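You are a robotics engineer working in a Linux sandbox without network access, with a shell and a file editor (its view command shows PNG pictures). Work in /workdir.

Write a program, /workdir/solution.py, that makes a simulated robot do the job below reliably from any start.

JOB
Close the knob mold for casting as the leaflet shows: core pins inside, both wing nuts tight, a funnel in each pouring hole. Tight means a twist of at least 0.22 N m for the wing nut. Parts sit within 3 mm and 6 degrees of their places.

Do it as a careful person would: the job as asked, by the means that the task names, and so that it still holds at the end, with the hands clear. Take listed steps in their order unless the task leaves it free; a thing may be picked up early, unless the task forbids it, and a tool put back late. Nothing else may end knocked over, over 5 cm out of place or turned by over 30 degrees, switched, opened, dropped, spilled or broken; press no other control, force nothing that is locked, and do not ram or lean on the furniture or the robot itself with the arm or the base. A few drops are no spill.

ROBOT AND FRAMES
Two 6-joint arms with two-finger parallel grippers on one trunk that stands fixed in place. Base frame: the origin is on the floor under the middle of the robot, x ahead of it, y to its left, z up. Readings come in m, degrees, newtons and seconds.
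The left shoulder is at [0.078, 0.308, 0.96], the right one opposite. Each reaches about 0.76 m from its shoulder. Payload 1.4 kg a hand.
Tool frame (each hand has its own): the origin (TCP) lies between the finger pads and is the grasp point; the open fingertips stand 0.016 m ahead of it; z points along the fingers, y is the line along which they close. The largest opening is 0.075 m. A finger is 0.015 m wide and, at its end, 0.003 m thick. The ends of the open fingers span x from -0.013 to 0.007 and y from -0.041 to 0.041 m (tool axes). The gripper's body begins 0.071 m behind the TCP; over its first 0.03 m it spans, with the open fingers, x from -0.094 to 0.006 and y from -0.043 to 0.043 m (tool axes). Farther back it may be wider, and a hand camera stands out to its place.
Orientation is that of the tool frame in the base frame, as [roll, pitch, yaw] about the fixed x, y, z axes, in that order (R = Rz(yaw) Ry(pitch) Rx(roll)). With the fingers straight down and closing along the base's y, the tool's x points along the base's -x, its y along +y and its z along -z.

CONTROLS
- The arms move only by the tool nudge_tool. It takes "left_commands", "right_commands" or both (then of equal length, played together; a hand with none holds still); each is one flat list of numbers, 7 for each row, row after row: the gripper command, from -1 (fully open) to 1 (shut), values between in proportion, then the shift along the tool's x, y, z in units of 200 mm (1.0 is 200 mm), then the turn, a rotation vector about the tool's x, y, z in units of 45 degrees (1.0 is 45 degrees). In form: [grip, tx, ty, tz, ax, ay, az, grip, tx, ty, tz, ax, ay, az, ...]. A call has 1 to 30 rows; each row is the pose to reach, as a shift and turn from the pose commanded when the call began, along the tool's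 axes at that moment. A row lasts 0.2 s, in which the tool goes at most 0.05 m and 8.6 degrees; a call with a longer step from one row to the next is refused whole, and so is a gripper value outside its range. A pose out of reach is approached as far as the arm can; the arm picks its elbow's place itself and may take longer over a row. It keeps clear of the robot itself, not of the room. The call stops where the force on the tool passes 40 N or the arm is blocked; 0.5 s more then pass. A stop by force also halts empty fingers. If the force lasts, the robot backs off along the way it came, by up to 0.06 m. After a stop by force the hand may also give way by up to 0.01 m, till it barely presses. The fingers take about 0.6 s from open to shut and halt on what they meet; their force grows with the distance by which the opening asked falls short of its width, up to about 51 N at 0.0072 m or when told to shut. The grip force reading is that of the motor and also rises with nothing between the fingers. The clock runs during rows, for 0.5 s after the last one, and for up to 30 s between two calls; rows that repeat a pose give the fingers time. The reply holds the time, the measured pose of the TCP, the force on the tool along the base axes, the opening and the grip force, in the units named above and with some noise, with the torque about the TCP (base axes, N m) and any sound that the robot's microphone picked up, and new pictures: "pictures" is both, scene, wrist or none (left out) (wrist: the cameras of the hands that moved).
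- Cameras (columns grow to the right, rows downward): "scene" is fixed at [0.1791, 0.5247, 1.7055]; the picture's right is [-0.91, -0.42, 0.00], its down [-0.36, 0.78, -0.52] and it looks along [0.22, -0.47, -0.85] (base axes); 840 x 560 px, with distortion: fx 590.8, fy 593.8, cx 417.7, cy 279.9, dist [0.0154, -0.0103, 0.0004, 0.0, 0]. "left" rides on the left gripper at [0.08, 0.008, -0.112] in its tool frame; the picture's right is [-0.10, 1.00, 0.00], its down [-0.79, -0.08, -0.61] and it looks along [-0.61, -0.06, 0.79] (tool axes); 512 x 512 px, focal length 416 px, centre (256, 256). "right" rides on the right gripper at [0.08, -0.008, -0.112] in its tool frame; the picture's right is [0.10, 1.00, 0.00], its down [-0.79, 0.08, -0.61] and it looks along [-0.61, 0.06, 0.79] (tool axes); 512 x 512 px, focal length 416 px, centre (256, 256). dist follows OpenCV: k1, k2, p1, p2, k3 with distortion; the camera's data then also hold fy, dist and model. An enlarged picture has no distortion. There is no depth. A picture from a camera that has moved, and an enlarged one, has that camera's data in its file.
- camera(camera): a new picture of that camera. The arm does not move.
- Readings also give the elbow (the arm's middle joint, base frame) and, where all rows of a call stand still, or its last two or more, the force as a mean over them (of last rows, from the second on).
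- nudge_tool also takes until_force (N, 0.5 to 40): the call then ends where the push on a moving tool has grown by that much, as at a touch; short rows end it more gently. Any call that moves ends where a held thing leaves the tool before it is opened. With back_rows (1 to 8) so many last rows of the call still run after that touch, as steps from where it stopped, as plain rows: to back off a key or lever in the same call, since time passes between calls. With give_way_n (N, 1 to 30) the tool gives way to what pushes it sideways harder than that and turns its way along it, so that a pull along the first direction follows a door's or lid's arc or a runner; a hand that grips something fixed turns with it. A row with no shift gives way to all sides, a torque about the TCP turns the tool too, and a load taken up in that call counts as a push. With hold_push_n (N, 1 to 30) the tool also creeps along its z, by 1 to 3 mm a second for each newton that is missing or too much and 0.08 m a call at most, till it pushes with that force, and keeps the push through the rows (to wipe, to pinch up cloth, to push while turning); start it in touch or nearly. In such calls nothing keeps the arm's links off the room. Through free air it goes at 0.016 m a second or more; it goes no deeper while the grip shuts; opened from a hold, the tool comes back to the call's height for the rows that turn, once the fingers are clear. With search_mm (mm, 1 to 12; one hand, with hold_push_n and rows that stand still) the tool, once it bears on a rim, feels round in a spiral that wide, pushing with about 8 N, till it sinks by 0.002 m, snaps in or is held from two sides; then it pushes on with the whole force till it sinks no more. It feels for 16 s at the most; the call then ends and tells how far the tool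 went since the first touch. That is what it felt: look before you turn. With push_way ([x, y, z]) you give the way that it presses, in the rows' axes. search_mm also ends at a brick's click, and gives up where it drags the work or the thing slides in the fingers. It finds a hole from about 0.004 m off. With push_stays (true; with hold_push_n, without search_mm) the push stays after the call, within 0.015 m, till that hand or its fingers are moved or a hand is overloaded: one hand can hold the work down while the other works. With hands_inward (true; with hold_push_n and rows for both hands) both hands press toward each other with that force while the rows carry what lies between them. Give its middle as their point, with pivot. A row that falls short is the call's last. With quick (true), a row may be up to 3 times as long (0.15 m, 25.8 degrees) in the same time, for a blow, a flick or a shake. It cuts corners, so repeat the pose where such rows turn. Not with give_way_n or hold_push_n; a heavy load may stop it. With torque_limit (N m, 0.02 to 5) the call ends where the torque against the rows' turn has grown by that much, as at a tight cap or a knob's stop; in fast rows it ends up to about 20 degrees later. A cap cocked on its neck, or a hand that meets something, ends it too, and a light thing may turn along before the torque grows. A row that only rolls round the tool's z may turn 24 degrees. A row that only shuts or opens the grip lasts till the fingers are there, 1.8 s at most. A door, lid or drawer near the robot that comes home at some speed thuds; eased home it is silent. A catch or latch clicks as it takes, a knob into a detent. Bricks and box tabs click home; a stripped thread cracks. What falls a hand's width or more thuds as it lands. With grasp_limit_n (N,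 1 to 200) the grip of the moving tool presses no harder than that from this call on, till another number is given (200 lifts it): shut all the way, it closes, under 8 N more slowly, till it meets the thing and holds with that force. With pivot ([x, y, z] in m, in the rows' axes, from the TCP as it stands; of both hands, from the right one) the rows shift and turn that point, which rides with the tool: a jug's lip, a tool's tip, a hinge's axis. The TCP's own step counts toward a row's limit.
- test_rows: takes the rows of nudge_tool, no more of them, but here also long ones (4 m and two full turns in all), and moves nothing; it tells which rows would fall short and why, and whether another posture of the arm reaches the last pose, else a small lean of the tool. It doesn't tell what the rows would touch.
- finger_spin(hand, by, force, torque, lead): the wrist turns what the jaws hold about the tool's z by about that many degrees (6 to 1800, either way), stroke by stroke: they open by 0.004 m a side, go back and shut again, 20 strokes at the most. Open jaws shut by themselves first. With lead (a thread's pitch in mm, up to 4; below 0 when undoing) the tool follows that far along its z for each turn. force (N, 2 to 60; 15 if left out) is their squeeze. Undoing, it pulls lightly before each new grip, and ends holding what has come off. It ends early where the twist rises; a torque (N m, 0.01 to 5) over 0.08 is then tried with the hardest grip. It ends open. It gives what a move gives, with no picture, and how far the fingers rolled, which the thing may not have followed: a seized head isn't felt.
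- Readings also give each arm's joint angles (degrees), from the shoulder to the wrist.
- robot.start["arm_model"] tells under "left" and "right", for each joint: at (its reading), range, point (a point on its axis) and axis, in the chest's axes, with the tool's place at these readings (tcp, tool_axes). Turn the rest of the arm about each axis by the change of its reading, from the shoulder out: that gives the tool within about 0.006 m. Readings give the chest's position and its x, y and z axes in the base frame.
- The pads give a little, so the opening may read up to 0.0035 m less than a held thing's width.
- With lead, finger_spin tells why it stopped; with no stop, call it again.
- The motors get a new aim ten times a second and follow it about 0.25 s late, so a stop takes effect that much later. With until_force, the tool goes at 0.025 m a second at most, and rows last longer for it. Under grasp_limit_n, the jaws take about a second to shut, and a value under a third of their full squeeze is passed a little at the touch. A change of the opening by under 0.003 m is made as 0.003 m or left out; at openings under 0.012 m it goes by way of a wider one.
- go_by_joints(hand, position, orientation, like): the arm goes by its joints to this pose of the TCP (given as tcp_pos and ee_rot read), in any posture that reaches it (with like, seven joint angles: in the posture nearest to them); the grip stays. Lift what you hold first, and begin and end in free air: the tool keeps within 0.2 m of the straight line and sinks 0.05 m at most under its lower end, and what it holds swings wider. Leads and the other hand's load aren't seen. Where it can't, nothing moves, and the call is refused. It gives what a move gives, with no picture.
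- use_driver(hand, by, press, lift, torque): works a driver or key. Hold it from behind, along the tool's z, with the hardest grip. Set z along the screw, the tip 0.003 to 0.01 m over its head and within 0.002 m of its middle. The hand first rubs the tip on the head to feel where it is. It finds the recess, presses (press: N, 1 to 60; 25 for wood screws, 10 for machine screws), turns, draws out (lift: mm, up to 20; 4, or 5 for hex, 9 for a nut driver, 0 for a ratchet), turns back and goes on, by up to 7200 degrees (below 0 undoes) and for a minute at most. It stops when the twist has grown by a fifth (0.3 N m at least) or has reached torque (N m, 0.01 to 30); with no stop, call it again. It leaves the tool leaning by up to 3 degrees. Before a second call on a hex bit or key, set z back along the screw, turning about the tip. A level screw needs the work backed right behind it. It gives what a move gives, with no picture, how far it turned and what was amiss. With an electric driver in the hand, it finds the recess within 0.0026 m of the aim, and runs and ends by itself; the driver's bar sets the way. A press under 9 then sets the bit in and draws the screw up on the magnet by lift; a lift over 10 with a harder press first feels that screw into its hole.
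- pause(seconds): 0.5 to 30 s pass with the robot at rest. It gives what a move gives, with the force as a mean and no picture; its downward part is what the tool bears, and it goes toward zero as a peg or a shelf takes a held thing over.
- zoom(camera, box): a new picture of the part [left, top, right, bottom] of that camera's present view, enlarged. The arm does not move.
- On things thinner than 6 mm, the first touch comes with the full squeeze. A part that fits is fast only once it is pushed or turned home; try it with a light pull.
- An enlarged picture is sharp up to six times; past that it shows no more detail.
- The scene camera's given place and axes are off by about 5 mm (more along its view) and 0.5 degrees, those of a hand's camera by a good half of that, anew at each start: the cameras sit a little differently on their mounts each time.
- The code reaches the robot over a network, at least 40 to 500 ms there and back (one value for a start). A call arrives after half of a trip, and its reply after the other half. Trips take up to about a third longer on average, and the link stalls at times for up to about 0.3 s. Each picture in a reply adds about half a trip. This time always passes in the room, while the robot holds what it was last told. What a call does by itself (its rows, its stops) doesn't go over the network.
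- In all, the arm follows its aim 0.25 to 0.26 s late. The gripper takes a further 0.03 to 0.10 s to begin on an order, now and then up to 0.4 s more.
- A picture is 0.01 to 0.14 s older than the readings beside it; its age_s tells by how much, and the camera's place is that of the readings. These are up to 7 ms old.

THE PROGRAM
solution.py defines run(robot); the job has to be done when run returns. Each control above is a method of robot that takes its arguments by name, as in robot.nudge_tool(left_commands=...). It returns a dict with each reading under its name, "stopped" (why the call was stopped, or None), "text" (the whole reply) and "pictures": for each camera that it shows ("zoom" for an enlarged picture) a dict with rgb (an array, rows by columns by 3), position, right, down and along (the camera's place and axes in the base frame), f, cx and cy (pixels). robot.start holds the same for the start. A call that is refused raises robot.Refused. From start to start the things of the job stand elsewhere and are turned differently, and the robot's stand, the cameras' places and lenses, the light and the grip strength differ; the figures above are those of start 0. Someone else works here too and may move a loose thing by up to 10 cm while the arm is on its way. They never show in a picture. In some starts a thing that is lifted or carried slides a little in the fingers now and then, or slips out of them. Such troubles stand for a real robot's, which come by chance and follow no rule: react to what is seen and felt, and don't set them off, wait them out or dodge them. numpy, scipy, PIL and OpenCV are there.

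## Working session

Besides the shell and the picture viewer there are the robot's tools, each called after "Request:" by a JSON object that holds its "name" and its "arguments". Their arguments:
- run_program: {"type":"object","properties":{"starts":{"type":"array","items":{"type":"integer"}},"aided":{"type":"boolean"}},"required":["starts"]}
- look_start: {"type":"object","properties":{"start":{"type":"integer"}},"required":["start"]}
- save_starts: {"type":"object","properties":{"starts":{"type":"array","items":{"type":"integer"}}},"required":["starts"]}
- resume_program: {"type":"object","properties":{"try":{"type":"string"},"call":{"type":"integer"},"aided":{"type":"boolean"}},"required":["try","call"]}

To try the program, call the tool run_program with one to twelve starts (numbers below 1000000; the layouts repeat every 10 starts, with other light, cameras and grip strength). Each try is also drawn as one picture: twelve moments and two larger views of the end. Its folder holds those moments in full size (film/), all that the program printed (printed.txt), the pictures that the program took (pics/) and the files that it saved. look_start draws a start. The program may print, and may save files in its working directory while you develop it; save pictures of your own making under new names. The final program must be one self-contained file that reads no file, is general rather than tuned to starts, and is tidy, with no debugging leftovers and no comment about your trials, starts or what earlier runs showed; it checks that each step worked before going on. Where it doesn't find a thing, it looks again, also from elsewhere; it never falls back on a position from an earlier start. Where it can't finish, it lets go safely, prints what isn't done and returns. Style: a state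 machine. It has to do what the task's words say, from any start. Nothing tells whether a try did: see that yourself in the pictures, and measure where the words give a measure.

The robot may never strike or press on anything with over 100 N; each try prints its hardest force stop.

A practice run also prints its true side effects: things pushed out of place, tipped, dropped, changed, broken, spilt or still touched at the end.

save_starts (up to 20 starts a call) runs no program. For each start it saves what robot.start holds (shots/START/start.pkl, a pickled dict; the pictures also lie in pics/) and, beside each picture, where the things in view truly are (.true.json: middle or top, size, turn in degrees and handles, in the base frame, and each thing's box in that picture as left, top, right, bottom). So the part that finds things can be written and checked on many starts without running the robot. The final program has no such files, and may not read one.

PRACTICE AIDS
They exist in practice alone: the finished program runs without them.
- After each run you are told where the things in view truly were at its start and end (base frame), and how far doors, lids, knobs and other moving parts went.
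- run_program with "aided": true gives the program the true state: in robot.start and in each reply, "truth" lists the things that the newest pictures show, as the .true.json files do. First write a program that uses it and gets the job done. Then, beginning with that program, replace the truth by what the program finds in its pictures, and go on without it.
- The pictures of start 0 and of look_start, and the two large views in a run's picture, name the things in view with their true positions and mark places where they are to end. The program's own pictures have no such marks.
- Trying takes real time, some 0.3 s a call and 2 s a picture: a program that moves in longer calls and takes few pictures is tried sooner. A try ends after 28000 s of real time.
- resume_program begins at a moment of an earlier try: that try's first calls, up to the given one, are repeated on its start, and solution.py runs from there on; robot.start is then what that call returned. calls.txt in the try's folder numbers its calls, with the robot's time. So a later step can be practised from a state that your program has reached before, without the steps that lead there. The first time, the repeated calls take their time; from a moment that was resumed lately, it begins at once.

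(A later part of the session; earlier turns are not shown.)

```bash
cd /workdir; cat src/d_view.py src/e_kinds.py src/f_kin.py
```

```text
# ---------------------------------------------------------------- pictures and edge fitting

class View:
    """One picture, the pose of its camera, and the things known to stand in the way."""

    def __init__(self, picture, pose=None):
        self.rgb = np.ascontiguousarray(picture['rgb'][..., :3])
        self.f = np.array([picture['f'], picture.get('fy', picture['f'])], float)
        self.centre = np.array([picture['cx'], picture['cy']], float) - 0.5
        if picture.get('dist') is not None:
            K = np.array([[self.f[0], 0, self.centre[0]], [0, self.f[1], self.centre[1]], [0, 0, 1]])
            self.rgb = cv2.undistort(self.rgb, K, np.array(picture['dist'], float))
        if pose is None:
            U, _, V = np.linalg.svd(np.array([picture['right'], picture['down'], picture['along']], float).T)
            pose = frame(U @ V, picture['position'])
        self.pose = pose
        self.size = np.array(self.rgb.shape[1::-1])
        self.screens = []
        self._smooth = {}

    def smooth(self, sigma):
        if sigma not in self._smooth:
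            self._smooth[sigma] = cv2.GaussianBlur(self.rgb.astype(np.float32), (0, 0), sigma)
        return self._smooth[sigma]

    def local(self, points):
        return (np.asarray(points, float) - self.pose[:3, 3]) @ self.pose[:3, :3]

    def project(self, points):
        c = self.local(points)
        return c[..., :2] / np.maximum(c[..., 2:], 1e-3) * self.f + self.centre

    def ray(self, pixels):
        flat = (np.asarray(pixels, float) - self.centre) / self.f
        return np.concatenate([flat, np.ones_like(flat[..., :1])], -1) @ self.pose[:3, :3].T

    def on_level(self, pixels, z):
        ray = self.ray(pixels)
        return self.pose[:3, 3] + ray * (z - self.pose[2, 3]) / np.minimum(ray[..., 2:], -1e-3)

    def scale(self, point):
        """Pixels to the metre at a point."""
        return self.f[0] / max(self.local(point)[2], 0.02)

    def shows(self, points, own=None, border=3):
        """Which points lie in the picture with no known thing (but their own) in front of them."""
        pixels = self.project(points)
        seen = ((pixels > border) & (pixels < self.size - 1 - border)).all(1) & (self.local(points)[:, 2] > 0.02)
        for name, shape, T, grow in self.screens:
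            if name != own and seen.any():
                back = inv(T)
                seen[seen] = ~shape.hides(apply(back, self.pose[:3, 3]), apply(back, points[seen]), grow)
        return seen

    def visible(self, shape, T, own=None):
        points, tangents, weights = shape.contour(apply(inv(T), self.pose[:3, 3]))
        seen = self.shows(apply(T, points), own)
        return points[seen], tangents[seen], weights[seen]

    def normals(self, points, tangents):
        """The pixels of points on lines, and the lines' normals in the picture."""
        pixels = self.project(points)
        along = unit(self.project(points + 0.1 * MM * tangents) - pixels)
        return pixels, np.stack([-along[..., 1], along[..., 0]], -1)

    def sample(self, pixels, sigma):
        pixels = pixels.astype(np.float32)
        return cv2.remap(self.smooth(sigma), pixels[..., 0], pixels[..., 1], cv2.INTER_LINEAR,
                         borderMode=cv2.BORDER_REPLICATE)

    def steps(self, pixels, normals, reach):
        """How sharply the colour changes at each pixel's distance along the normals."""
        offsets = np.arange(-reach - 1, reach + 2, dtype=float)
        across = np.c_[normals[:, 1], -normals[:, 0]]
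        line = pixels[:, None] + offsets[None, :, None] * normals[:, None]
        colour = sum(self.sample(line + side * across[:, None], 0.8) for side in (-1.5, 0, 1.5)) / 3
        change = (colour[:, 2:] - colour[:, :-2]) / 2
        level = colour[:, 1:-1].mean(-1)
        return np.linalg.norm(change, axis=-1) * np.sqrt(128 / (level + 20))

    def edges_near(self, pixels, normals, reach):
        """For each pixel, the distance along its normal to the likeliest edge, and that edge's strength."""
        span = int(np.ceil(reach)) + 1
        strength = self.steps(pixels, normals, span)
        left, middle, right = strength[:, :-2], strength[:, 1:-1], strength[:, 2:]
        offsets = np.arange(-span + 1, span)
        merit = np.where((middle >= left) & (middle > right), middle / (middle + 2 * EDGE_STEP), 0)
        best = (merit * np.exp(-0.5 * (offsets / (0.8 * reach)) ** 2)).argmax(1)
        rows = np.arange(len(pixels))
        a, b, c = left[rows, best], middle[rows, best], right[rows, best]
        found = merit[rows, best] > 0
        fine = np.where(found, 0.5 * (a - c) / np.minimum(a - 2 * b + c, -1e-6), 0)
        return offsets[best] + fine, np.where(found, b, 0)


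EDGE_STEP = 4.0     # a colour step per pixel that counts as a fair edge


def edge_terms(view, shape, T, reach, own=None):
    """Misses (pixels) of the shape's lines at T, their slopes against a step of T, weights and strengths."""
    points, tangents, weights = view.visible(shape, T, own)
    if len(points) < 4:
        return np.zeros(0), np.zeros((0, 6)), np.zeros(0), np.zeros(0)
    world = apply(T, points)
    pixels, normals = view.normals(world, tangents @ T[:3, :3].T)
    miss, strength = view.edges_near(pixels, normals, reach)
    c = view.local(world)
    scaled = normals * view.f
    slope = np.c_[scaled / c[:, 2:], -(scaled * c[:, :2]).sum(1) / c[:, 2] ** 2] @ view.pose[:3, :3].T
    return miss, np.c_[slope, np.cross(world - T[:3, 3], slope)], weights, strength


def trust(miss, strength, reach):
    return strength ** 2 / (strength ** 2 + EDGE_STEP ** 2) / (1 + (miss / max(0.3 * reach, 0.6)) ** 2) ** 2


def spread(position, angle, axes=None):
    """A prior on a pose, from standard deviations in mm and degrees along the given axes."""
    sigma = np.r_[np.broadcast_to(position, 3) * MM, np.broadcast_to(angle, 3) * DEG]
    B = np.kron(np.eye(2), np.eye(3) if axes is None else axes)
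    return B @ np.diag(sigma ** -2.0) @ B.T


class Fit:
    """A pose fitted to edges, the share of its lines that were found, and how many points of them are in view."""

    def __init__(self, pose, support, count):
        self.pose, self.support, self.count = pose, support, count


def best_of(fits):
    return max(fits, key=lambda fit: fit.support * fit.count / (fit.count + 10), default=Fit(np.eye(4), 0.0, 0))


def fit_pose(views, shape, start, prior, reach=3 * MM, own=None, expected=None):
    """Move a shape from its start until its lines lie on the pictures' edges."""
    T = start
    expected = start if expected is None else expected
    for stage in (1, 1, 0.7, 0.5, 0.35, 0.25, 0.15, 0, 0):
        rows = []
        for view in views:
            pixels = float(np.clip(stage * reach * view.scale(T[:3, 3]), 2.5, 60))
            miss, slope, weights, strength = edge_terms(view, shape, T, pixels, own)
            rows.append((miss, slope, weights, strength, np.full(len(miss), pixels)))
        miss, slope, weights, strength, pixels = (np.concatenate(column) for column in zip(*rows))
        if len(miss) < 8:
            return Fit(T, 0.0, len(miss))
        step = np.zeros(6)
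        noise = np.maximum(0.3 * pixels, 1.0)
        for _ in range(3):
            left = (miss - slope @ step) / np.maximum(0.3 * pixels, 0.6)
            w = weights * strength ** 2 / (strength ** 2 + EDGE_STEP ** 2) / (1 + left ** 2) ** 2 / noise ** 2
            information = slope.T @ (slope * w[:, None])
            step = np.linalg.solve(information + prior, slope.T @ (w * miss) + prior @ gap(expected, T))
        T = moved(T, step)
    found = (np.abs(miss - slope @ step) < 1.3) & (strength > 0.6 * EDGE_STEP)
    return Fit(T, float(weights[found].sum() / weights.sum()), len(miss))


def edge_maps(view, cell):
    """Edge strength (0 to 1) for eight directions, at one value per cell of pixels."""
    small = cv2.resize(view.smooth(0.8), None, fx=1 / cell, fy=1 / cell, interpolation=cv2.INTER_AREA)
    gain = np.sqrt(128 / (small.mean(-1) + 20)) / 8
    gx, gy = cv2.Sobel(small, -1, 1, 0), cv2.Sobel(small, -1, 0, 1)
    maps = []
    for angle in np.arange(8) * np.pi / 8:
        across, along = (np.linalg.norm(gx * np.cos(a) + gy * np.sin(a), axis=-1) * gain
                         for a in (angle, angle + np.pi / 2))
        strength = np.maximum(across - along, 0)
        maps.append(cv2.GaussianBlur(strength / (strength + 2 * EDGE_STEP), (0, 0), 0.6))
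    return np.array(maps, np.float32)


def search_pose(view, shape, poses, radius, own=None, level=True, keep=1, cell=None):
    """The best of some poses, each slid about by up to a radius (on a level, or across the view)."""
    scale = view.scale(poses[0][:3, 3])
    cell = cell or int(np.clip(round(radius * scale / 18), 2, 6))
    span = int(np.clip(radius * scale / cell, 1, 40))
    maps = np.pad(edge_maps(view, cell), ((0, 0), (span, span), (span, span)), constant_values=0.1)
    windows = np.lib.stride_tricks.sliding_window_view(maps, (2 * span + 1,) * 2, axis=(1, 2))
    dv, du = np.mgrid[-span:span + 1, -span:span + 1]
    favour = 1 - 0.1 * (du ** 2 + dv ** 2) / span ** 2
    results = []
    for T in poses:
        points, tangents, weights = shape.contour(apply(inv(T), view.pose[:3, 3]))
        every = len(points) // 250 + 1
        world, tangents, weights = apply(T, points[::every]), tangents[::every], weights[::every]
        seen = view.shows(world, own)
        if seen.sum() < 12:
            continue
        full = 0.7 * weights[seen].sum() + 0.3 * weights.sum() + 5
        world, weights = world[seen], weights[seen]
        pixels, normals = view.normals(world, tangents[seen] @ T[:3, :3].T)
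        u, v = np.minimum((pixels + 0.5) // cell, np.array(windows.shape[2:0:-1]) - 1).astype(int).T
        way = np.round(np.arctan2(normals[:, 1], normals[:, 0]) * 8 / np.pi).astype(int) % 8
        score = np.tensordot(weights, windows[way, v, u], 1) / full * favour
        best = np.unravel_index(score.argmax(), score.shape)
        middle = world.mean(0)
        pixel = view.project(middle) + cell * np.array([du[best], dv[best]])
        if level:
            there = view.on_level(pixel, middle[2])
        else:
            there = view.pose[:3, 3] + unit(view.ray(pixel)) * norm(middle - view.pose[:3, 3])
        results.append((float(score[best]), shift(*(there - middle)) @ T))
    return sorted(results, key=lambda result: -result[0])[:keep]


# ---------------------------------------------------------------- how each kind of part is held and how it rests

class Grasp:
    """The tool's pose in a part's frame, the part's width there, and how far to open for it."""

    def __init__(self, pose, width, opening, cost=0.0, final=True):
        self.pose, self.width, self.opening, self.cost, self.final = pose, width, opening, cost, final


class Kind:
    """A kind of part: its shape, the turns that leave it unchanged, its grasps and its ways of resting."""

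    def __init__(self, name, shape, twins):
        self.name, self.shape = name, shape
        self.twins = np.array([turn(EZ, 2 * np.pi * i / twins) for i in range(twins)])
        self.round = twins > 2
        self.corners = shape.corners()
        self.middle = (self.corners.min(0) + self.corners.max(0)) / 2
        self.small = np.ptp(self.corners, axis=0).max() < 0.06
        self.grasps, self.rests, self.seats, self.entry = [], [], [], 0.0
        self.hues, self.saturations, self.slants = (0, 360), (0, 1), (0,)

    def _offer(self, grasp):
        points = apply(grasp.pose, gripper_points(grasp.opening))
        if min(hull.distance(points).min() for hull in self.shape.hulls) > 2 * MM:
            self.grasps.append(grasp)

    def pinched(self, closing, height, width, depths, pitches, final=70):
        """Add grasps that close along an axis at a height, with the fingertips so deep past that point.

        Those pitched by more than final degrees only serve to move the part elsewhere."""
        down = frame(np.column_stack([np.cross(closing, -EZ), closing, -EZ]), (0, 0, height * MM))
        for depth, pitch, (spare, cost) in product(depths, pitches, ((14, 0), (7, 3))):
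            pose = down @ turn(EY, -pitch * DEG) @ shift(z=(depth - 14.5) * MM)
            self._offer(Grasp(pose, width * MM, (width + spare) * MM, cost + 0.25 * (max(depths) - depth),
                              abs(pitch) <= final))
        return self

    def clasped(self, width, floors, offset):
        """Add grasps across a block, with the lowest fingertip at a floor; rolled ones reach farther."""
        tips = np.array([(x, y, 15) for x in (-6, 6) for y in (-40, 40)]) * MM
        for (rank, floor), pitch, roll, x in product(enumerate(floors), range(-30, 56, 10), (0, -7, 7, -14, 14, -21, 21),
                                                     (0, -offset, offset)):
            pose = turn(EY, np.pi - pitch * DEG) @ turn(EX, roll * DEG) @ shift(z=-7 * MM)
            pose = shift(x * MM, 0, (floor - min(0.35 * abs(roll), 4.5)) * MM - apply(pose, tips)[:, 2].min()) @ pose
            self._offer(Grasp(pose, width * MM, 0.075, 1.5 * rank + abs(roll) / 5 + 1.5 * (x != 0)))
        return self

    def grounded(self, angle):
        """The pose of the part, turned about its x axis, with its lowest point on the origin's level."""
        T = turn(EX, angle * DEG)
        middle = apply(T, self.middle)
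        return shift(-middle[0], -middle[1], -apply(T, self.corners)[:, 2].min()) @ T

    def rests_at(self, angle, put=None):
        """Add a way of resting, and the slants at which the part may be let go to end that way."""
        self.rests.append((self.grounded(angle), [self.grounded(a) for a in put or (angle,)]))
        return self

    def looks(self, hues, saturations, slants=(0,)):
        """Note the part's colour, and the slants at which it may be found lying."""
        self.hues, self.saturations, self.slants = hues, saturations, slants

    def tinted(self, rgb):
        """Which pixels have the part's colour."""
        hue, saturation, value = cv2.split(cv2.cvtColor(rgb / np.float32(255), cv2.COLOR_RGB2HSV))
        return ((hue - self.hues[0]) % 360 <= self.hues[1] - self.hues[0]) & (value > 0.12) \
            & (saturation >= self.saturations[0]) & (saturation <= self.saturations[1])

    def lying(self, spot):
        """Poses, finely enough spaced for a search, in which the part may lie on a spot."""
        poses = []
        for slant in self.slants:
            span = 360 if slant % 180 else 1 if self.round else 180
            poses += [shift(*spot) @ turn(EZ, yaw * DEG) @ self.grounded(slant)
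                      for yaw in range(0, span, 12 if self.small else 4)]
        return poses

    def goes_to(self, offsets, height, entry):
        """Note the part's places on the base, and how far above them it meets what guides it."""
        self.seats, self.entry = [shift(x * MM, 0, height * MM) for x in offsets], entry * MM
        return self


PINK = Kind('pink mold half', pink_shape(), 2).clasped(56, [7], 25).rests_at(0)
TEAL = Kind('teal mold half', teal_shape(), 2).clasped(56, [6], 25).rests_at(0)
PLATE = Kind('clamp plate', plate_shape(), 2).clasped(50, [-4, 1], 40).rests_at(0)
PIN = Kind('core pin', pin_shape(), 24).pinched(EY, 22, 12, [7, 1], range(-120, 121, 5)).rests_at(90)
FUNNEL = Kind('funnel', funnel_shape(), 24).pinched(EY, 39, 34, [10], range(-120, 121, 5)).rests_at(70)
NUT = Kind('wing nut', nut_shape(), 2).pinched(EY, 6, 16.6, [4], range(-30, 41, 5))
NUT.pinched(EX, 17.5, 44, [5, 2], range(-130, 131, 10), final=-1).rests_at(90).rests_at(0, (0, 20, -20))
PINK.goes_to([0], POCKET_FLOOR, 4.2)
PIN.goes_to([-CAVITY_X, CAVITY_X], 22.8, 10.4)
TEAL.goes_to([0], 38.7, 5.4)
PLATE.goes_to([0], 66.7, STUD_TOP - 66.7)
NUT.goes_to([-STUD_X, STUD_X], 84.0, STUD_TOP - 84.0)
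FUNNEL.goes_to([-CAVITY_X, CAVITY_X], 59.8, 17.0)
PINK.looks((-65, 8), (0.08, 0.55))
TEAL.looks((150, 195), (0.28, 1))
PLATE.looks((-15, 32), (0.18, 0.7))
PIN.looks((25, 70), (0.25, 1), (0, 90, 180))
NUT.looks((0, 360), (0, 0.35), (0, 90, 117))
FUNNEL.looks((0, 360), (0, 0.35), (0, 70, 180))
PARTS = [PINK, PIN, TEAL, PLATE, NUT, FUNNEL]      # in the leaflet's order
BASE = Kind('clamp base', base_shape(), 2)
BOARD = Kind('board', board_shape(), 1)
LEAFLET = Kind('leaflet', leaflet_shape(), 1)


# ---------------------------------------------------------------- arm kinematics

class Chain:
    """The six joints of one arm, in radians and in the base frame."""

    USED = [0, 1, 3, 4, 5, 6]

    def __init__(self, start, hand):
        model = start['arm_model'][hand]
        chest = frame(np.array(start['chest axes'], float).T, start['chest position'])
        self.at = np.array(model['at'])[self.USED] * DEG
        self.range = np.array(model['range'])[self.USED] * DEG
        self.points = apply(chest, np.array(model['point'])[self.USED])
        self.axes = unit(np.array(model['axis'])[self.USED] @ chest[:3, :3].T)
        self.twists = np.zeros((6, 4, 4))
        self.twists[:, :3, :3] = np.cross(np.eye(3), self.axes[:, None])
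        self.twists[:, :3, 3] = np.cross(self.points, self.axes)
        U, _, V = np.linalg.svd(np.array(model['tool_axes'], float).T)
        self.tool = chest @ frame(U @ V, model['tcp'])
        foot, shoulder, elbow, wrist = self.points[:4]
        self.foot = np.array([foot[0], foot[1], shoulder[2]])
        self.lead = norm((shoulder - foot)[:2])
        self.upper, self.fore = norm(elbow - shoulder), norm(wrist - elbow)
        cross = self.points[4] + self.axes[4] * np.dot(self.points[5] - self.points[4], self.axes[4])
        self.neck = norm(cross - wrist)
        self.cross = apply(inv(self.tool), cross)
        self.signs = np.array([np.sign(self.axes[0][2]), 1, 1, 1, 0, -np.sign(self.axes[5] @ self.tool[:3, 2])])
        self.signs[4] = np.sign(self.axes[4] @ np.cross(self.tool[:3, 2], self.axes[3]))
        self.zero = np.zeros(6)
        self.zero = wrap(self.at - self.solve(self.tool))

    def links(self, q):
        """How each joint's link has moved from where the model has it."""
        angle = (q - self.at)[..., None, None]
        turns = np.eye(4) + np.sin(angle) * self.twists + (1 - np.cos(angle)) * (self.twists @ self.twists)
        return list(accumulate(np.moveaxis(turns, -3, 0), np.matmul))

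    def pose(self, q):
        return self.links(q)[-1] @ self.tool

    def solve(self, T):
        """Joint angles (elbow up) for tool poses; toward a pose out of reach the arm is all but straight."""
        x, z = T[..., :3, 0], T[..., :3, 2]
        cross = T[..., :3, :3] @ self.cross + T[..., :3, 3] - self.foot
        bearing = np.arctan2(cross[..., 1], cross[..., 0])
        out = np.stack([np.cos(bearing), np.sin(bearing), 0 * bearing], -1)
        side = np.cross(EZ, out)
        lean = np.arcsin(np.clip((z * side).sum(-1), -1, 1))
        dip = np.arctan2((z * out).sum(-1), z[..., 2]) % (2 * np.pi)
        r = (cross * out).sum(-1) - self.neck * np.sin(dip) - self.lead
        h = cross[..., 2] - self.neck * np.cos(dip)
        fold = (r * r + h * h - self.upper ** 2 - self.fore ** 2) / (2 * self.upper * self.fore)
        bend = np.arccos(np.clip(fold, -1, np.cos(8 * DEG)))
        lift = np.arctan2(r, h) - np.arctan2(self.fore * np.sin(bend), self.upper + self.fore * np.cos(bend))
        back = unit(np.cross(side, z))
        roll = np.arctan2((np.cross(x, back) * z).sum(-1), (x * back).sum(-1))
        return np.stack([bearing, lift, bend, dip - lift - bend, lean, roll], -1) * self.signs + self.zero

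    def room(self, q):
        """How far (radians) the tightest joint is from its limit; a straight elbow counts as a limit."""
        room = np.minimum(q - self.range[:, 0], self.range[:, 1] - q).min(-1)
        return np.minimum(room, 0.5 * (q[..., 2] - self.zero[2] - 14 * DEG))

    def clearance(self, q, T):
        """How far the hand's camera, heel and tips stay from the middle line of the arm's own foot and upper arm."""
        bearing, lift = np.moveaxis(((q - self.zero) * self.signs)[..., :2], -1, 0)
        upper = np.stack([np.sin(lift) * np.cos(bearing), np.sin(lift) * np.sin(bearing), np.cos(lift)], -1)
        gaps = []
        for point in ((0.08, 0, -0.112), (-0.08, 0, -0.085), (0, 0, 0)):
            p = T[..., :3, :3] @ point + T[..., :3, 3] - self.foot
            for way, length in ((upper, self.upper), (-EZ, 0.1)):
                along = np.clip((p * way).sum(-1, keepdims=True), 0, length)
                gaps.append(np.linalg.norm(p - along * way, axis=-1))
        return np.min(gaps, axis=0)

    def headroom(self, q, opening):
        """How far the fingers and the gripper's body stay from the zone that the robot keeps clear round its stand."""
        points = [(x * MM, side * (opening / 2 + thick * MM), z * MM, 1)
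                  for z, *ends, thick in FINGER_CUTS for x in ends for side in (-1, 1)]
        world = points @ np.swapaxes(self.pose(q), -1, -2)
        return np.maximum(world[..., 0] - STAND_X - 10 * MM, world[..., 2] - STAND_Z - 28 * MM).min(-1)

    def jacobian(self, q):
        links = np.array(self.links(q))
        T, axes = links[-1] @ self.tool, np.einsum('nij,nj->ni', links[:, :3, :3], self.axes)
        points = np.einsum('nij,nj->ni', links[:, :3, :3], self.points) + links[:, :3, 3]
        return np.vstack([np.cross(axes, T[:3, 3] - points).T, axes.T])
```

```bash
cd /workdir; cat src/g_arm.py src/h_room.py src/i_plan.py
```

```text
# ---------------------------------------------------------------- one arm

class Setback(Exception):
    """A step did not work out."""


class Arm:
    """An arm and its camera. Poses are true ones; joint angles are as the motors read them."""

    MOUNTS = {'left': ((-28.45, -31.38, 91.8), (80.3, 7.9, -111.6)),
              'right': ((-30.56, -27.78, 81.12), (80.3, -7.9, -111.0))}
    SWING = np.array([1.3, 2.0, 1.8, 1.8, 1.8, 1.8]) * DEG       # enough to take up a joint's friction and play
    STIFFNESS = np.array([80, 80, 80, 10, 10, 10])               # N m to the radian

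    def __init__(self, robot, hand):
        self.robot, self.hand = robot, hand
        self.chain = Chain(robot.start, hand)
        self.reply = robot.start
        self.errors = np.zeros(12)      # joint offsets, shift of the foot, turn of the tool
        self.mount = frame(rot(np.array(self.MOUNTS[hand][0]) * DEG), np.array(self.MOUNTS[hand][1]) * MM)
        self.aim = self.read()          # the joints as last commanded
        self.friction = np.array([0.25, 0.7, 0.55, 0.42, 0.42, 0.42]) * DEG     # how far a motor trails its aim
        self.droop, self.droop_gain = np.zeros(6), np.full(6, 0.5)              # and how far it is off besides
        self.grip = -1.0
        self.load = None                # the thing in the fingers, and its pose in the tool's frame

    # -- readings

    def value(self, name):
        return np.array(self.reply[f'{self.hand}_{name}'], float)

    def read(self):
        R = Rotation.from_euler('xyz', self.value('ee_rot'), degrees=True).as_matrix()
        return self.chain.solve(frame(R, self.value('tcp_pos')))

    def opening(self):
        return float(self.value('opening'))

    def pose(self, q=None):
        q, e = self.read() if q is None else q, self.errors
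        return shift(*e[6:9]) @ self.chain.pose(q + e[:6]) @ frame(rot(e[9:]))

    def joints(self, T):
        e = self.errors
        return self.chain.solve(shift(*-e[6:9]) @ T @ frame(rot(-e[9:]))) - e[:6]

    def room(self, T, opening=0.05):
        """How far (radians) the arm is from a joint's limit, or from meeting the robot, at each pose."""
        q = self.joints(T)
        limits = np.minimum(self.chain.room(q), self.chain.room(q + self.errors[:6]))
        return np.minimum(limits, np.minimum(self.chain.clearance(q, T) - 0.085, self.chain.headroom(q, opening)) / 0.15)

    # -- pictures

    def picture(self, points=None, least=96):
        """A picture from the hand, enlarged to the given points; the hand itself is noted as being in the way."""
        T = self.pose()
        camera = T @ self.mount
        box = None
        if points is not None:
            whole = View(self.robot.start['pictures'][self.hand], camera)
            pixels = np.clip(whole.project(points), 0, 511)
            side = float(np.clip(np.ptp(pixels, axis=0).max(), least, 512))
            corner = np.clip((pixels.min(0) + pixels.max(0) - side) / 2, 0, 512 - side)
            box = [int(v) for v in (*corner, *(corner + side))] if side < 440 else None
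        if box:
            view = View(self.robot.zoom(camera=self.hand, box=box)['pictures']['zoom'], camera)
        else:
            view = View(self.robot.camera(camera=self.hand)['pictures'][self.hand], camera)
        view.screens.append((self, gripper_solids(self.opening()), T, 1.0 * MM))
        return view

    # -- motion

    def follow(self, motor, aim):
        """Where the motors come to stand for an aim."""
        return np.clip(motor, aim - self.droop - self.friction, aim - self.droop + self.friction)

    def send(self, steps, **options):
        """One call, with a row for each step (a pose in the frame of the tool as last commanded)."""
        rows = [(self.grip, *(step[:3, 3] / 0.2), *(rotvec(step[:3, :3]) / (45 * DEG))) for step in steps]
        self.reply = self.robot.nudge_tool(**{f'{self.hand}_commands': np.ravel(rows).tolist()}, **options)
        if self.load and 'left the tool' in (self.reply['stopped'] or ''):
            self.lost_track()
            raise Setback(f'the {self.load[0].kind.name} slipped out of the fingers')
        return self.reply['stopped']

    def play(self, aims, free=True, **options):
        """Run through aims for the joints, one to a row. Returns why the run was stopped, if it was."""
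        rows, last = [], self.aim
        pace = 3 if options.get('quick') else 1
        for q in aims:
            way = gap(self.chain.pose(q), self.chain.pose(last)) / pace
            count = int(max(1, np.ceil(norm(way[:3]) / 0.045), np.ceil(norm(way[3:]) / (8 * DEG))))
            rows += [last + (q - last) * (i + 1) / count for i in range(count)]
            last = q
        motor, side = self.read(), np.zeros(6)
        for first in range(0, len(rows), 30):
            back = inv(self.chain.pose(self.aim))
            stopped = self.send([back @ self.chain.pose(q) for q in rows[first:first + 30]], **options)
            if stopped or 'out of reach' in self.reply['text']:
                self.lost_track()
                return stopped or 'out of reach'
            for self.aim in rows[first:first + 30]:
                before, motor = motor, self.follow(motor, self.aim)
                side = np.where(motor != before, np.sign(motor - before), side)
        if free:
            miss = np.abs(side) * (motor - self.read())
            self.droop += self.droop_gain * miss
            self.friction = np.clip(self.friction + 0.12 * side * miss * (self.droop_gain < 0.3), 0.1 * DEG, 1.5 * DEG)
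            self.droop_gain = np.where(side != 0, np.maximum(0.55 * self.droop_gain, 0.2), self.droop_gain)
        return None

    def lost_track(self):
        self.aim = self.read()
        self.droop_gain = np.full(6, 0.9)

    def lead(self, path):
        """The aims that take the joints along a path, in spite of their friction."""
        motor, aim, aims = self.read(), self.aim, []
        for q in path:
            aim = np.where(np.abs(q - motor) > 0.04 * DEG, q + self.droop + np.sign(q - motor) * self.friction, aim)
            motor = self.follow(motor, aim)
            aims.append(aim)
        return aims

    def sides(self, T):
        """The way that each joint turns on the way down to a pose; idle ones turn so as to undo each other."""
        q = self.joints(T)
        down, jacobian = q - self.joints(raised(T, 0.02)), self.chain.jacobian(q)
        sides = np.where(down < 0, -1.0, 1.0)
        sides[[0, 4, 5]] = 1, -np.sign(jacobian[:3, 0] @ jacobian[:3, 4]), 1
        return sides

    def stroke(self, T, sides, height=20 * MM, **options):
        """Swing up and come down to a pose, with each joint coming from its side: this repeats closely."""
        q, over = self.joints(T), self.joints(raised(T, height))
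        path = [over - sides * self.SWING] * 2 + [over - sides * self.SWING / 2, over, (over + q) / 2, q]
        rise = self.lead([over, over]) if self.pose()[2, 3] < T[2, 3] + height / 2 else []
        return self.play(rise + [p + self.droop + sides * self.friction for p in path], **options)

    def bear(self, T, force):
        """Go to a pose and push down there with a force."""
        q = self.joints(T)
        return self.play([self.lead([q])[0] - force * self.chain.jacobian(q)[2] / self.STIFFNESS], free=False)

    def line(self, a, b, step=25 * MM):
        """Joint angles along the straight line between two poses, without the first."""
        way = gap(b, a)
        count = int(max(1, np.ceil(norm(way[:3]) / step), np.ceil(norm(way[3:]) / (5 * DEG))))
        return list(self.joints(np.array([moved(a, way * (i + 1) / count) for i in range(count)])))

    def glide(self, T, step=25 * MM, **options):
        return self.play(self.lead(self.line(self.pose(), T, step)), **options)

    def reach(self, T, within=1.0 * MM, tries=3):
        """Glide to a pose in free air, and again while it is missed."""
        for _ in range(tries):
            if self.glide(T, 12 * MM):
                return False
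            if norm(gap(self.pose(), T)[:3]) < within:
                return True
        return False

    def set_opening(self, opening, **options):
        self.grip = float(np.clip(1 - 2 * opening / 0.075, -1, 1))
        return self.play([self.aim], free=False, **options)


def calibrate(arms, sightings, landmark):
    """Fit the arms' errors and a level landmark's place to sightings (arm, joints, pose in the camera's frame).

    Returns the landmark's pose and how badly each sighting fits."""
    doubt = np.r_[np.tile(np.r_[np.full(6, 2 * DEG), 5 * MM, 5 * MM, 12 * MM, np.full(3, 0.7 * DEG)], len(arms)), 1, 1, 1]

    def misses(x):
        for arm, errors in zip(arms, x[:-3].reshape(-1, 12)):
            arm.errors = errors
        place = moved(landmark, np.r_[x[-3:-1], 0, 0, 0, x[-1]])
        return np.array([gap(arm.pose(q) @ arm.mount @ seen, place) for arm, q, seen in sightings]) \
            / np.repeat([1.5 * MM, 0.35 * DEG], 3)

    x = np.r_[np.concatenate([arm.errors for arm in arms]), 0, 0, 0]
    for tolerance in (1e4, 1e4, 4, 4, 4):
        miss = misses(x)
        slope = np.stack([(misses(x + 1e-5 * e) - miss) / 1e-5 for e in np.eye(len(x))], -1)
        weight = (1 + (miss ** 2).mean(1) / tolerance) ** -0.5
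        A, b = (slope * weight[:, None, None]).reshape(-1, len(x)), (miss * weight[:, None]).ravel()
        x = x - np.linalg.solve(A.T @ A + np.diag(doubt ** -2.0), A.T @ b + x / doubt ** 2)
    return moved(landmark, np.r_[x[-3:-1], 0, 0, 0, x[-1]]), np.sqrt((misses(x) ** 2).mean(1))


# ---------------------------------------------------------------- what stands on the table

class Thing:
    def __init__(self, kind, pose):
        self.kind, self.pose, self.shape = kind, pose, kind.shape
        self.seat = None        # its pose on the base, once it is put in

    def middle(self):
        return apply(self.pose, self.kind.middle)

    def corners(self, margin=0.0):
        """The corners of a box around the thing."""
        low, high = self.kind.corners.min(0) - margin, self.kind.corners.max(0) + margin
        return apply(self.pose, list(product(*zip(low, high))))


class Relief:
    """How high things stand over each spot of the table."""

    CELL, ORIGIN, SIZE = 2 * MM, np.array([-0.1, -0.9]), (560, 920)

    def __init__(self, things, board):
        self.board = board
        self.height = np.full(self.SIZE, TABLE_Z, np.float32)
        self.spots = np.stack(np.mgrid[:self.SIZE[0], :self.SIZE[1]], -1) * self.CELL + self.ORIGIN
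        ahead, across = np.moveaxis((self.spots - board[:2, 3]) @ board[:2, :2], -1, 0)
        across = np.abs(across)
        self.height[across > np.where(ahead > -0.02, 0.365, 0.42)] = TABLE_Z + 0.08      # whatever stands beside the board
        self.height[across > 0.64] = 2.0                    # the table may end at a wall
        self.height[self.spots[..., 0] < STAND_X] = STAND_Z + 5 * MM
        for thing in things:
            for hull in thing.kind.shape.hulls:
                self._raise(hull, thing.pose)
        self.grown = [cv2.dilate(self.height, cv2.getStructuringElement(cv2.MORPH_ELLIPSE, (size, size)))
                      for size in (3, 7, 15)]

    def floor(self, height):
        """Take every spot to be filled up to a height."""
        self.grown = [np.maximum(grown, np.float32(height)) for grown in self.grown]

    def _cells(self, points):
        return tuple(np.clip((points[..., k] - float(self.ORIGIN[k])) / self.CELL + 0.5, 0, self.SIZE[k] - 1)
                     .astype(np.int32) for k in range(2))

    def _raise(self, hull, T):
        i, j = self._cells(apply(T, hull.corners))
        window = np.s_[i.min():i.max() + 1, j.min():j.max() + 1]
        normals = hull.planes[:, :3] @ T[:3, :3].T
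        up = np.where(np.abs(normals[:, 2]) < 1e-6, 1e-6, normals[:, 2])
        bound = (normals @ T[:3, 3] - hull.planes[:, 3] + 0.3 * MM - self.spots[window] @ normals[:, :2].T) / up
        top, bottom = bound[..., up > 0].min(-1), bound[..., up < 0].max(-1)
        self.height[window] = np.where(top >= bottom, np.maximum(self.height[window], top), self.height[window])

    def at(self, points, level=0):
        return self.grown[level][self._cells(np.asarray(points))]

    def under(self, view, pixel):
        """The spot that lies just under what a pixel shows."""
        points = view.on_level(pixel, np.arange(0.85, TABLE_Z, -2 * MM)[:, None])
        floor = self.height[self._cells(points)]
        first = np.argmax(points[:, 2] < floor + 10 * MM)
        return np.r_[points[first, :2], floor[first]]

    def lift(self, thing):
        """How far a thing has to be raised to rest on the relief, as far as an error of measurement can explain."""
        corners = apply(thing.pose, thing.kind.corners)
        gaps = corners[:, 2] - self.height[self._cells(corners)]
        gaps = gaps[gaps > -7 * MM]
        return float(np.clip(-gaps.min(), -6 * MM, 7 * MM)) if len(gaps) else 0.0

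    def gaps(self, poses, points, margins=0.0):
        """For each pose, the least height of its points over the relief, grown by 2, 6 and 14 mm."""
        gaps = np.zeros((len(poses), 3))
        points = np.c_[points, np.ones(len(points))].astype(np.float32)
        for first in range(0, len(poses), 200):
            world = points @ np.asarray(poses[first:first + 200], np.float32)[:, :3].transpose(0, 2, 1)
            i, j = self._cells(world)
            cells, bottom = i * self.SIZE[1] + j, world[..., 2] - np.float32(margins)
            for level, grown in enumerate(self.grown):
                gaps[first:first + 200, level] = (bottom - grown.take(cells)).min(1)
        return gaps

    def crowding(self, poses, opening):
        """A cost for each pose of the hand, infinite where it would touch something."""
        points = gripper_points(opening)
        far = np.linalg.norm(points - (0, 0, 0.015), axis=1) - opening / 2
        margins = 0.04 * np.maximum(far, 0)
        gaps = np.zeros((len(poses), 3))
        for some in (np.s_[::23], np.s_[::1]):
            free = gaps[:, 0] >= 0
            gaps[free] = self.gaps(poses[free], points[some], margins[some])
        return np.where(gaps[:, 0] < 0, np.inf, 3.0 * (gaps[:, 1] < 0) + 0.7 * (gaps[:, 2] < 0))


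# ---------------------------------------------------------------- choosing arm, grasp and way

def strain(arm, poses):
    """A cost for working at each pose of the tool, infinite where the arm can't."""
    room = np.minimum(arm.room(poses), arm.room(raised(poses, 25 * MM)) + 2 * DEG) / DEG
    lean = np.arccos(np.clip(-poses[..., 2, 2], -1, 1)) / DEG
    return np.where((room < 3) | (lean > 66), np.inf, np.maximum(14 - room, 0) ** 2 / 40 + (lean / 35) ** 2)


class Station:
    """A place where a part is taken up or let go: for each arm and grasp, the best pose of the tool and its cost."""

    def __init__(self, arms, relief, grasps, poses, costs=0.0, slack=0.0):
        tools = np.asarray(poses)[:, None] @ np.array([grasp.pose for grasp in grasps])
        level = np.abs(tools[..., 2, 1]) < np.sin(30 * DEG)
        table = np.array([np.where(level, strain(arm, tools), np.inf) for arm in arms]) + np.reshape(costs, (-1, 1))
        openings = np.array([grasp.opening for grasp in grasps])
        for opening in set(openings):
            asked = np.isfinite(table).any(0) & (openings == opening)
            table[:, asked] += relief.crowding(raised(tools[asked], slack), opening)
        self.costs, best = table.min(1), table.argmin(1)
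        self.tools, self.parts = tools[best, np.arange(len(grasps))], np.asarray(poses)[best]


class Leg:
    """One carry: the arm, its grasp, and the part's pose at the end, which is either its seat or a stop on the mat."""

    def __init__(self, arm, grasp, end, final, cost):
        self.arm, self.grasp, self.end, self.final, self.cost = arm, grasp, end, final, cost


def flattest(kind, T):
    """The pose of a lying part that is free to roll, rolled so that the axis it is pinched along is level."""
    if not (kind.round or kind is NUT) or not 25 * DEG < tilt(T) < 155 * DEG:
        return T
    side, axis = unit(np.cross(EZ, T[:3, 2])), T[:3, 2]
    pinched = frame(np.column_stack([np.cross(side, axis), side, axis]), T[:3, 3])
    return pinched @ turn(EZ, np.pi / 2) if kind is NUT else pinched


def equals(kind, T):
    """All the poses that a part at T could be said to have."""
    T = flattest(kind, T)
    return T @ (kind.twins[::12] if kind.round and 25 * DEG < tilt(T) < 155 * DEG else kind.twins)


def free_spots(relief, kind, arms):
    """Places on the mat with room for the part: (pose of the spot, its cost), a few turns at each of a few places."""
    x, y, yaw = (a.ravel() for a in np.meshgrid(np.arange(-0.14, 0.14, 0.015), np.arange(-0.3, 0.31, 0.015),
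                                                np.arange(12) * np.pi / 6))
    half = np.ptp(apply(kind.rests[0][0], kind.corners), axis=0)[:2] / 2
    footprint = np.array([(u, v, 0) for u in np.linspace(-1, 1, 13) * half[0] for v in np.linspace(-1, 1, 5) * half[1]])
    spots = np.tile(np.eye(4), (len(x), 1, 1))
    spots[:, :3, :3], spots[:, 0, 3], spots[:, 1, 3] = Rotation.from_euler('z', yaw).as_matrix(), x, y
    on_mat = (np.abs(footprint @ spots[:, :2, :3].transpose(0, 2, 1) + spots[:, None, :2, 3]) < (0.15, 0.32)).all((1, 2))
    spots, yaw = relief.board @ spots[on_mat], yaw[on_mat]
    gaps = relief.gaps(spots, footprint)
    clutter = cv2.GaussianBlur(np.clip(relief.height - MAT_Z, 0, 0.05), (0, 0), 18)[relief._cells(spots[:, :3, 3])]
    chosen = []
    for arm in arms:
        reach = np.linalg.norm(spots[:, :2, 3] - arm.chain.foot[:2], axis=1)
        cost = np.where(gaps[:, 1] < -MM, np.inf, 300 * clutter + (gaps[:, 2] < -MM) + ((reach - 0.39) / 0.08) ** 2)
        for angle in set(yaw):
            left = np.where(yaw == angle, cost, np.inf)
            for _ in range(3):
                best = left.argmin()
                if np.isfinite(left[best]):
                    chosen.append((spots[best], min(0.3 * left[best], 3.0)))
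                left[np.linalg.norm(spots[:, :2, 3] - spots[best, :2, 3], axis=1) < 0.09] = np.inf
    return chosen


def plan_carry(arms, relief, kind, grasps, outset, goal):
    """The first leg of the cheapest way to a station, by way of the mat where need be.

    outset is the cost of beginning with each arm and grasp."""
    extra = np.array([grasp.cost for grasp in grasps])
    ending = goal.costs + np.where([grasp.final for grasp in grasps], 0, np.inf)
    options = [(ending, goal, True)]
    if (outset + extra + ending).min() > 9:
        stops = []
        for spot, spot_cost in free_spots(relief, kind, arms):
            for rest, puts in kind.rests:
                take = Station(arms, relief, grasps, equals(kind, spot @ rest))
                poses = [T for put in puts for T in equals(kind, spot @ put)]
                put = take if len(puts) == 1 else Station(arms, relief, grasps, poses, [2 * tilt(T) for T in poses])
                stops.append((take, put, spot_cost + 6))
        onward = ending
        for _ in range(3):
            options[1:] = [(put.costs + cost + (take.costs + extra + onward).min(), put, False)
                           for take, put, cost in stops]
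            onward = np.min([costs for costs, _, _ in options], axis=0)
    costs, station, final = min(options, key=lambda option: (outset + extra + option[0]).min())
    total = outset + extra + costs
    best = np.unravel_index(total.argmin(), total.shape)
    if not np.isfinite(total[best]):
        return None
    return Leg(arms[best[0]], grasps[best[1]], station.parts[best], final, float(total[best]))
```

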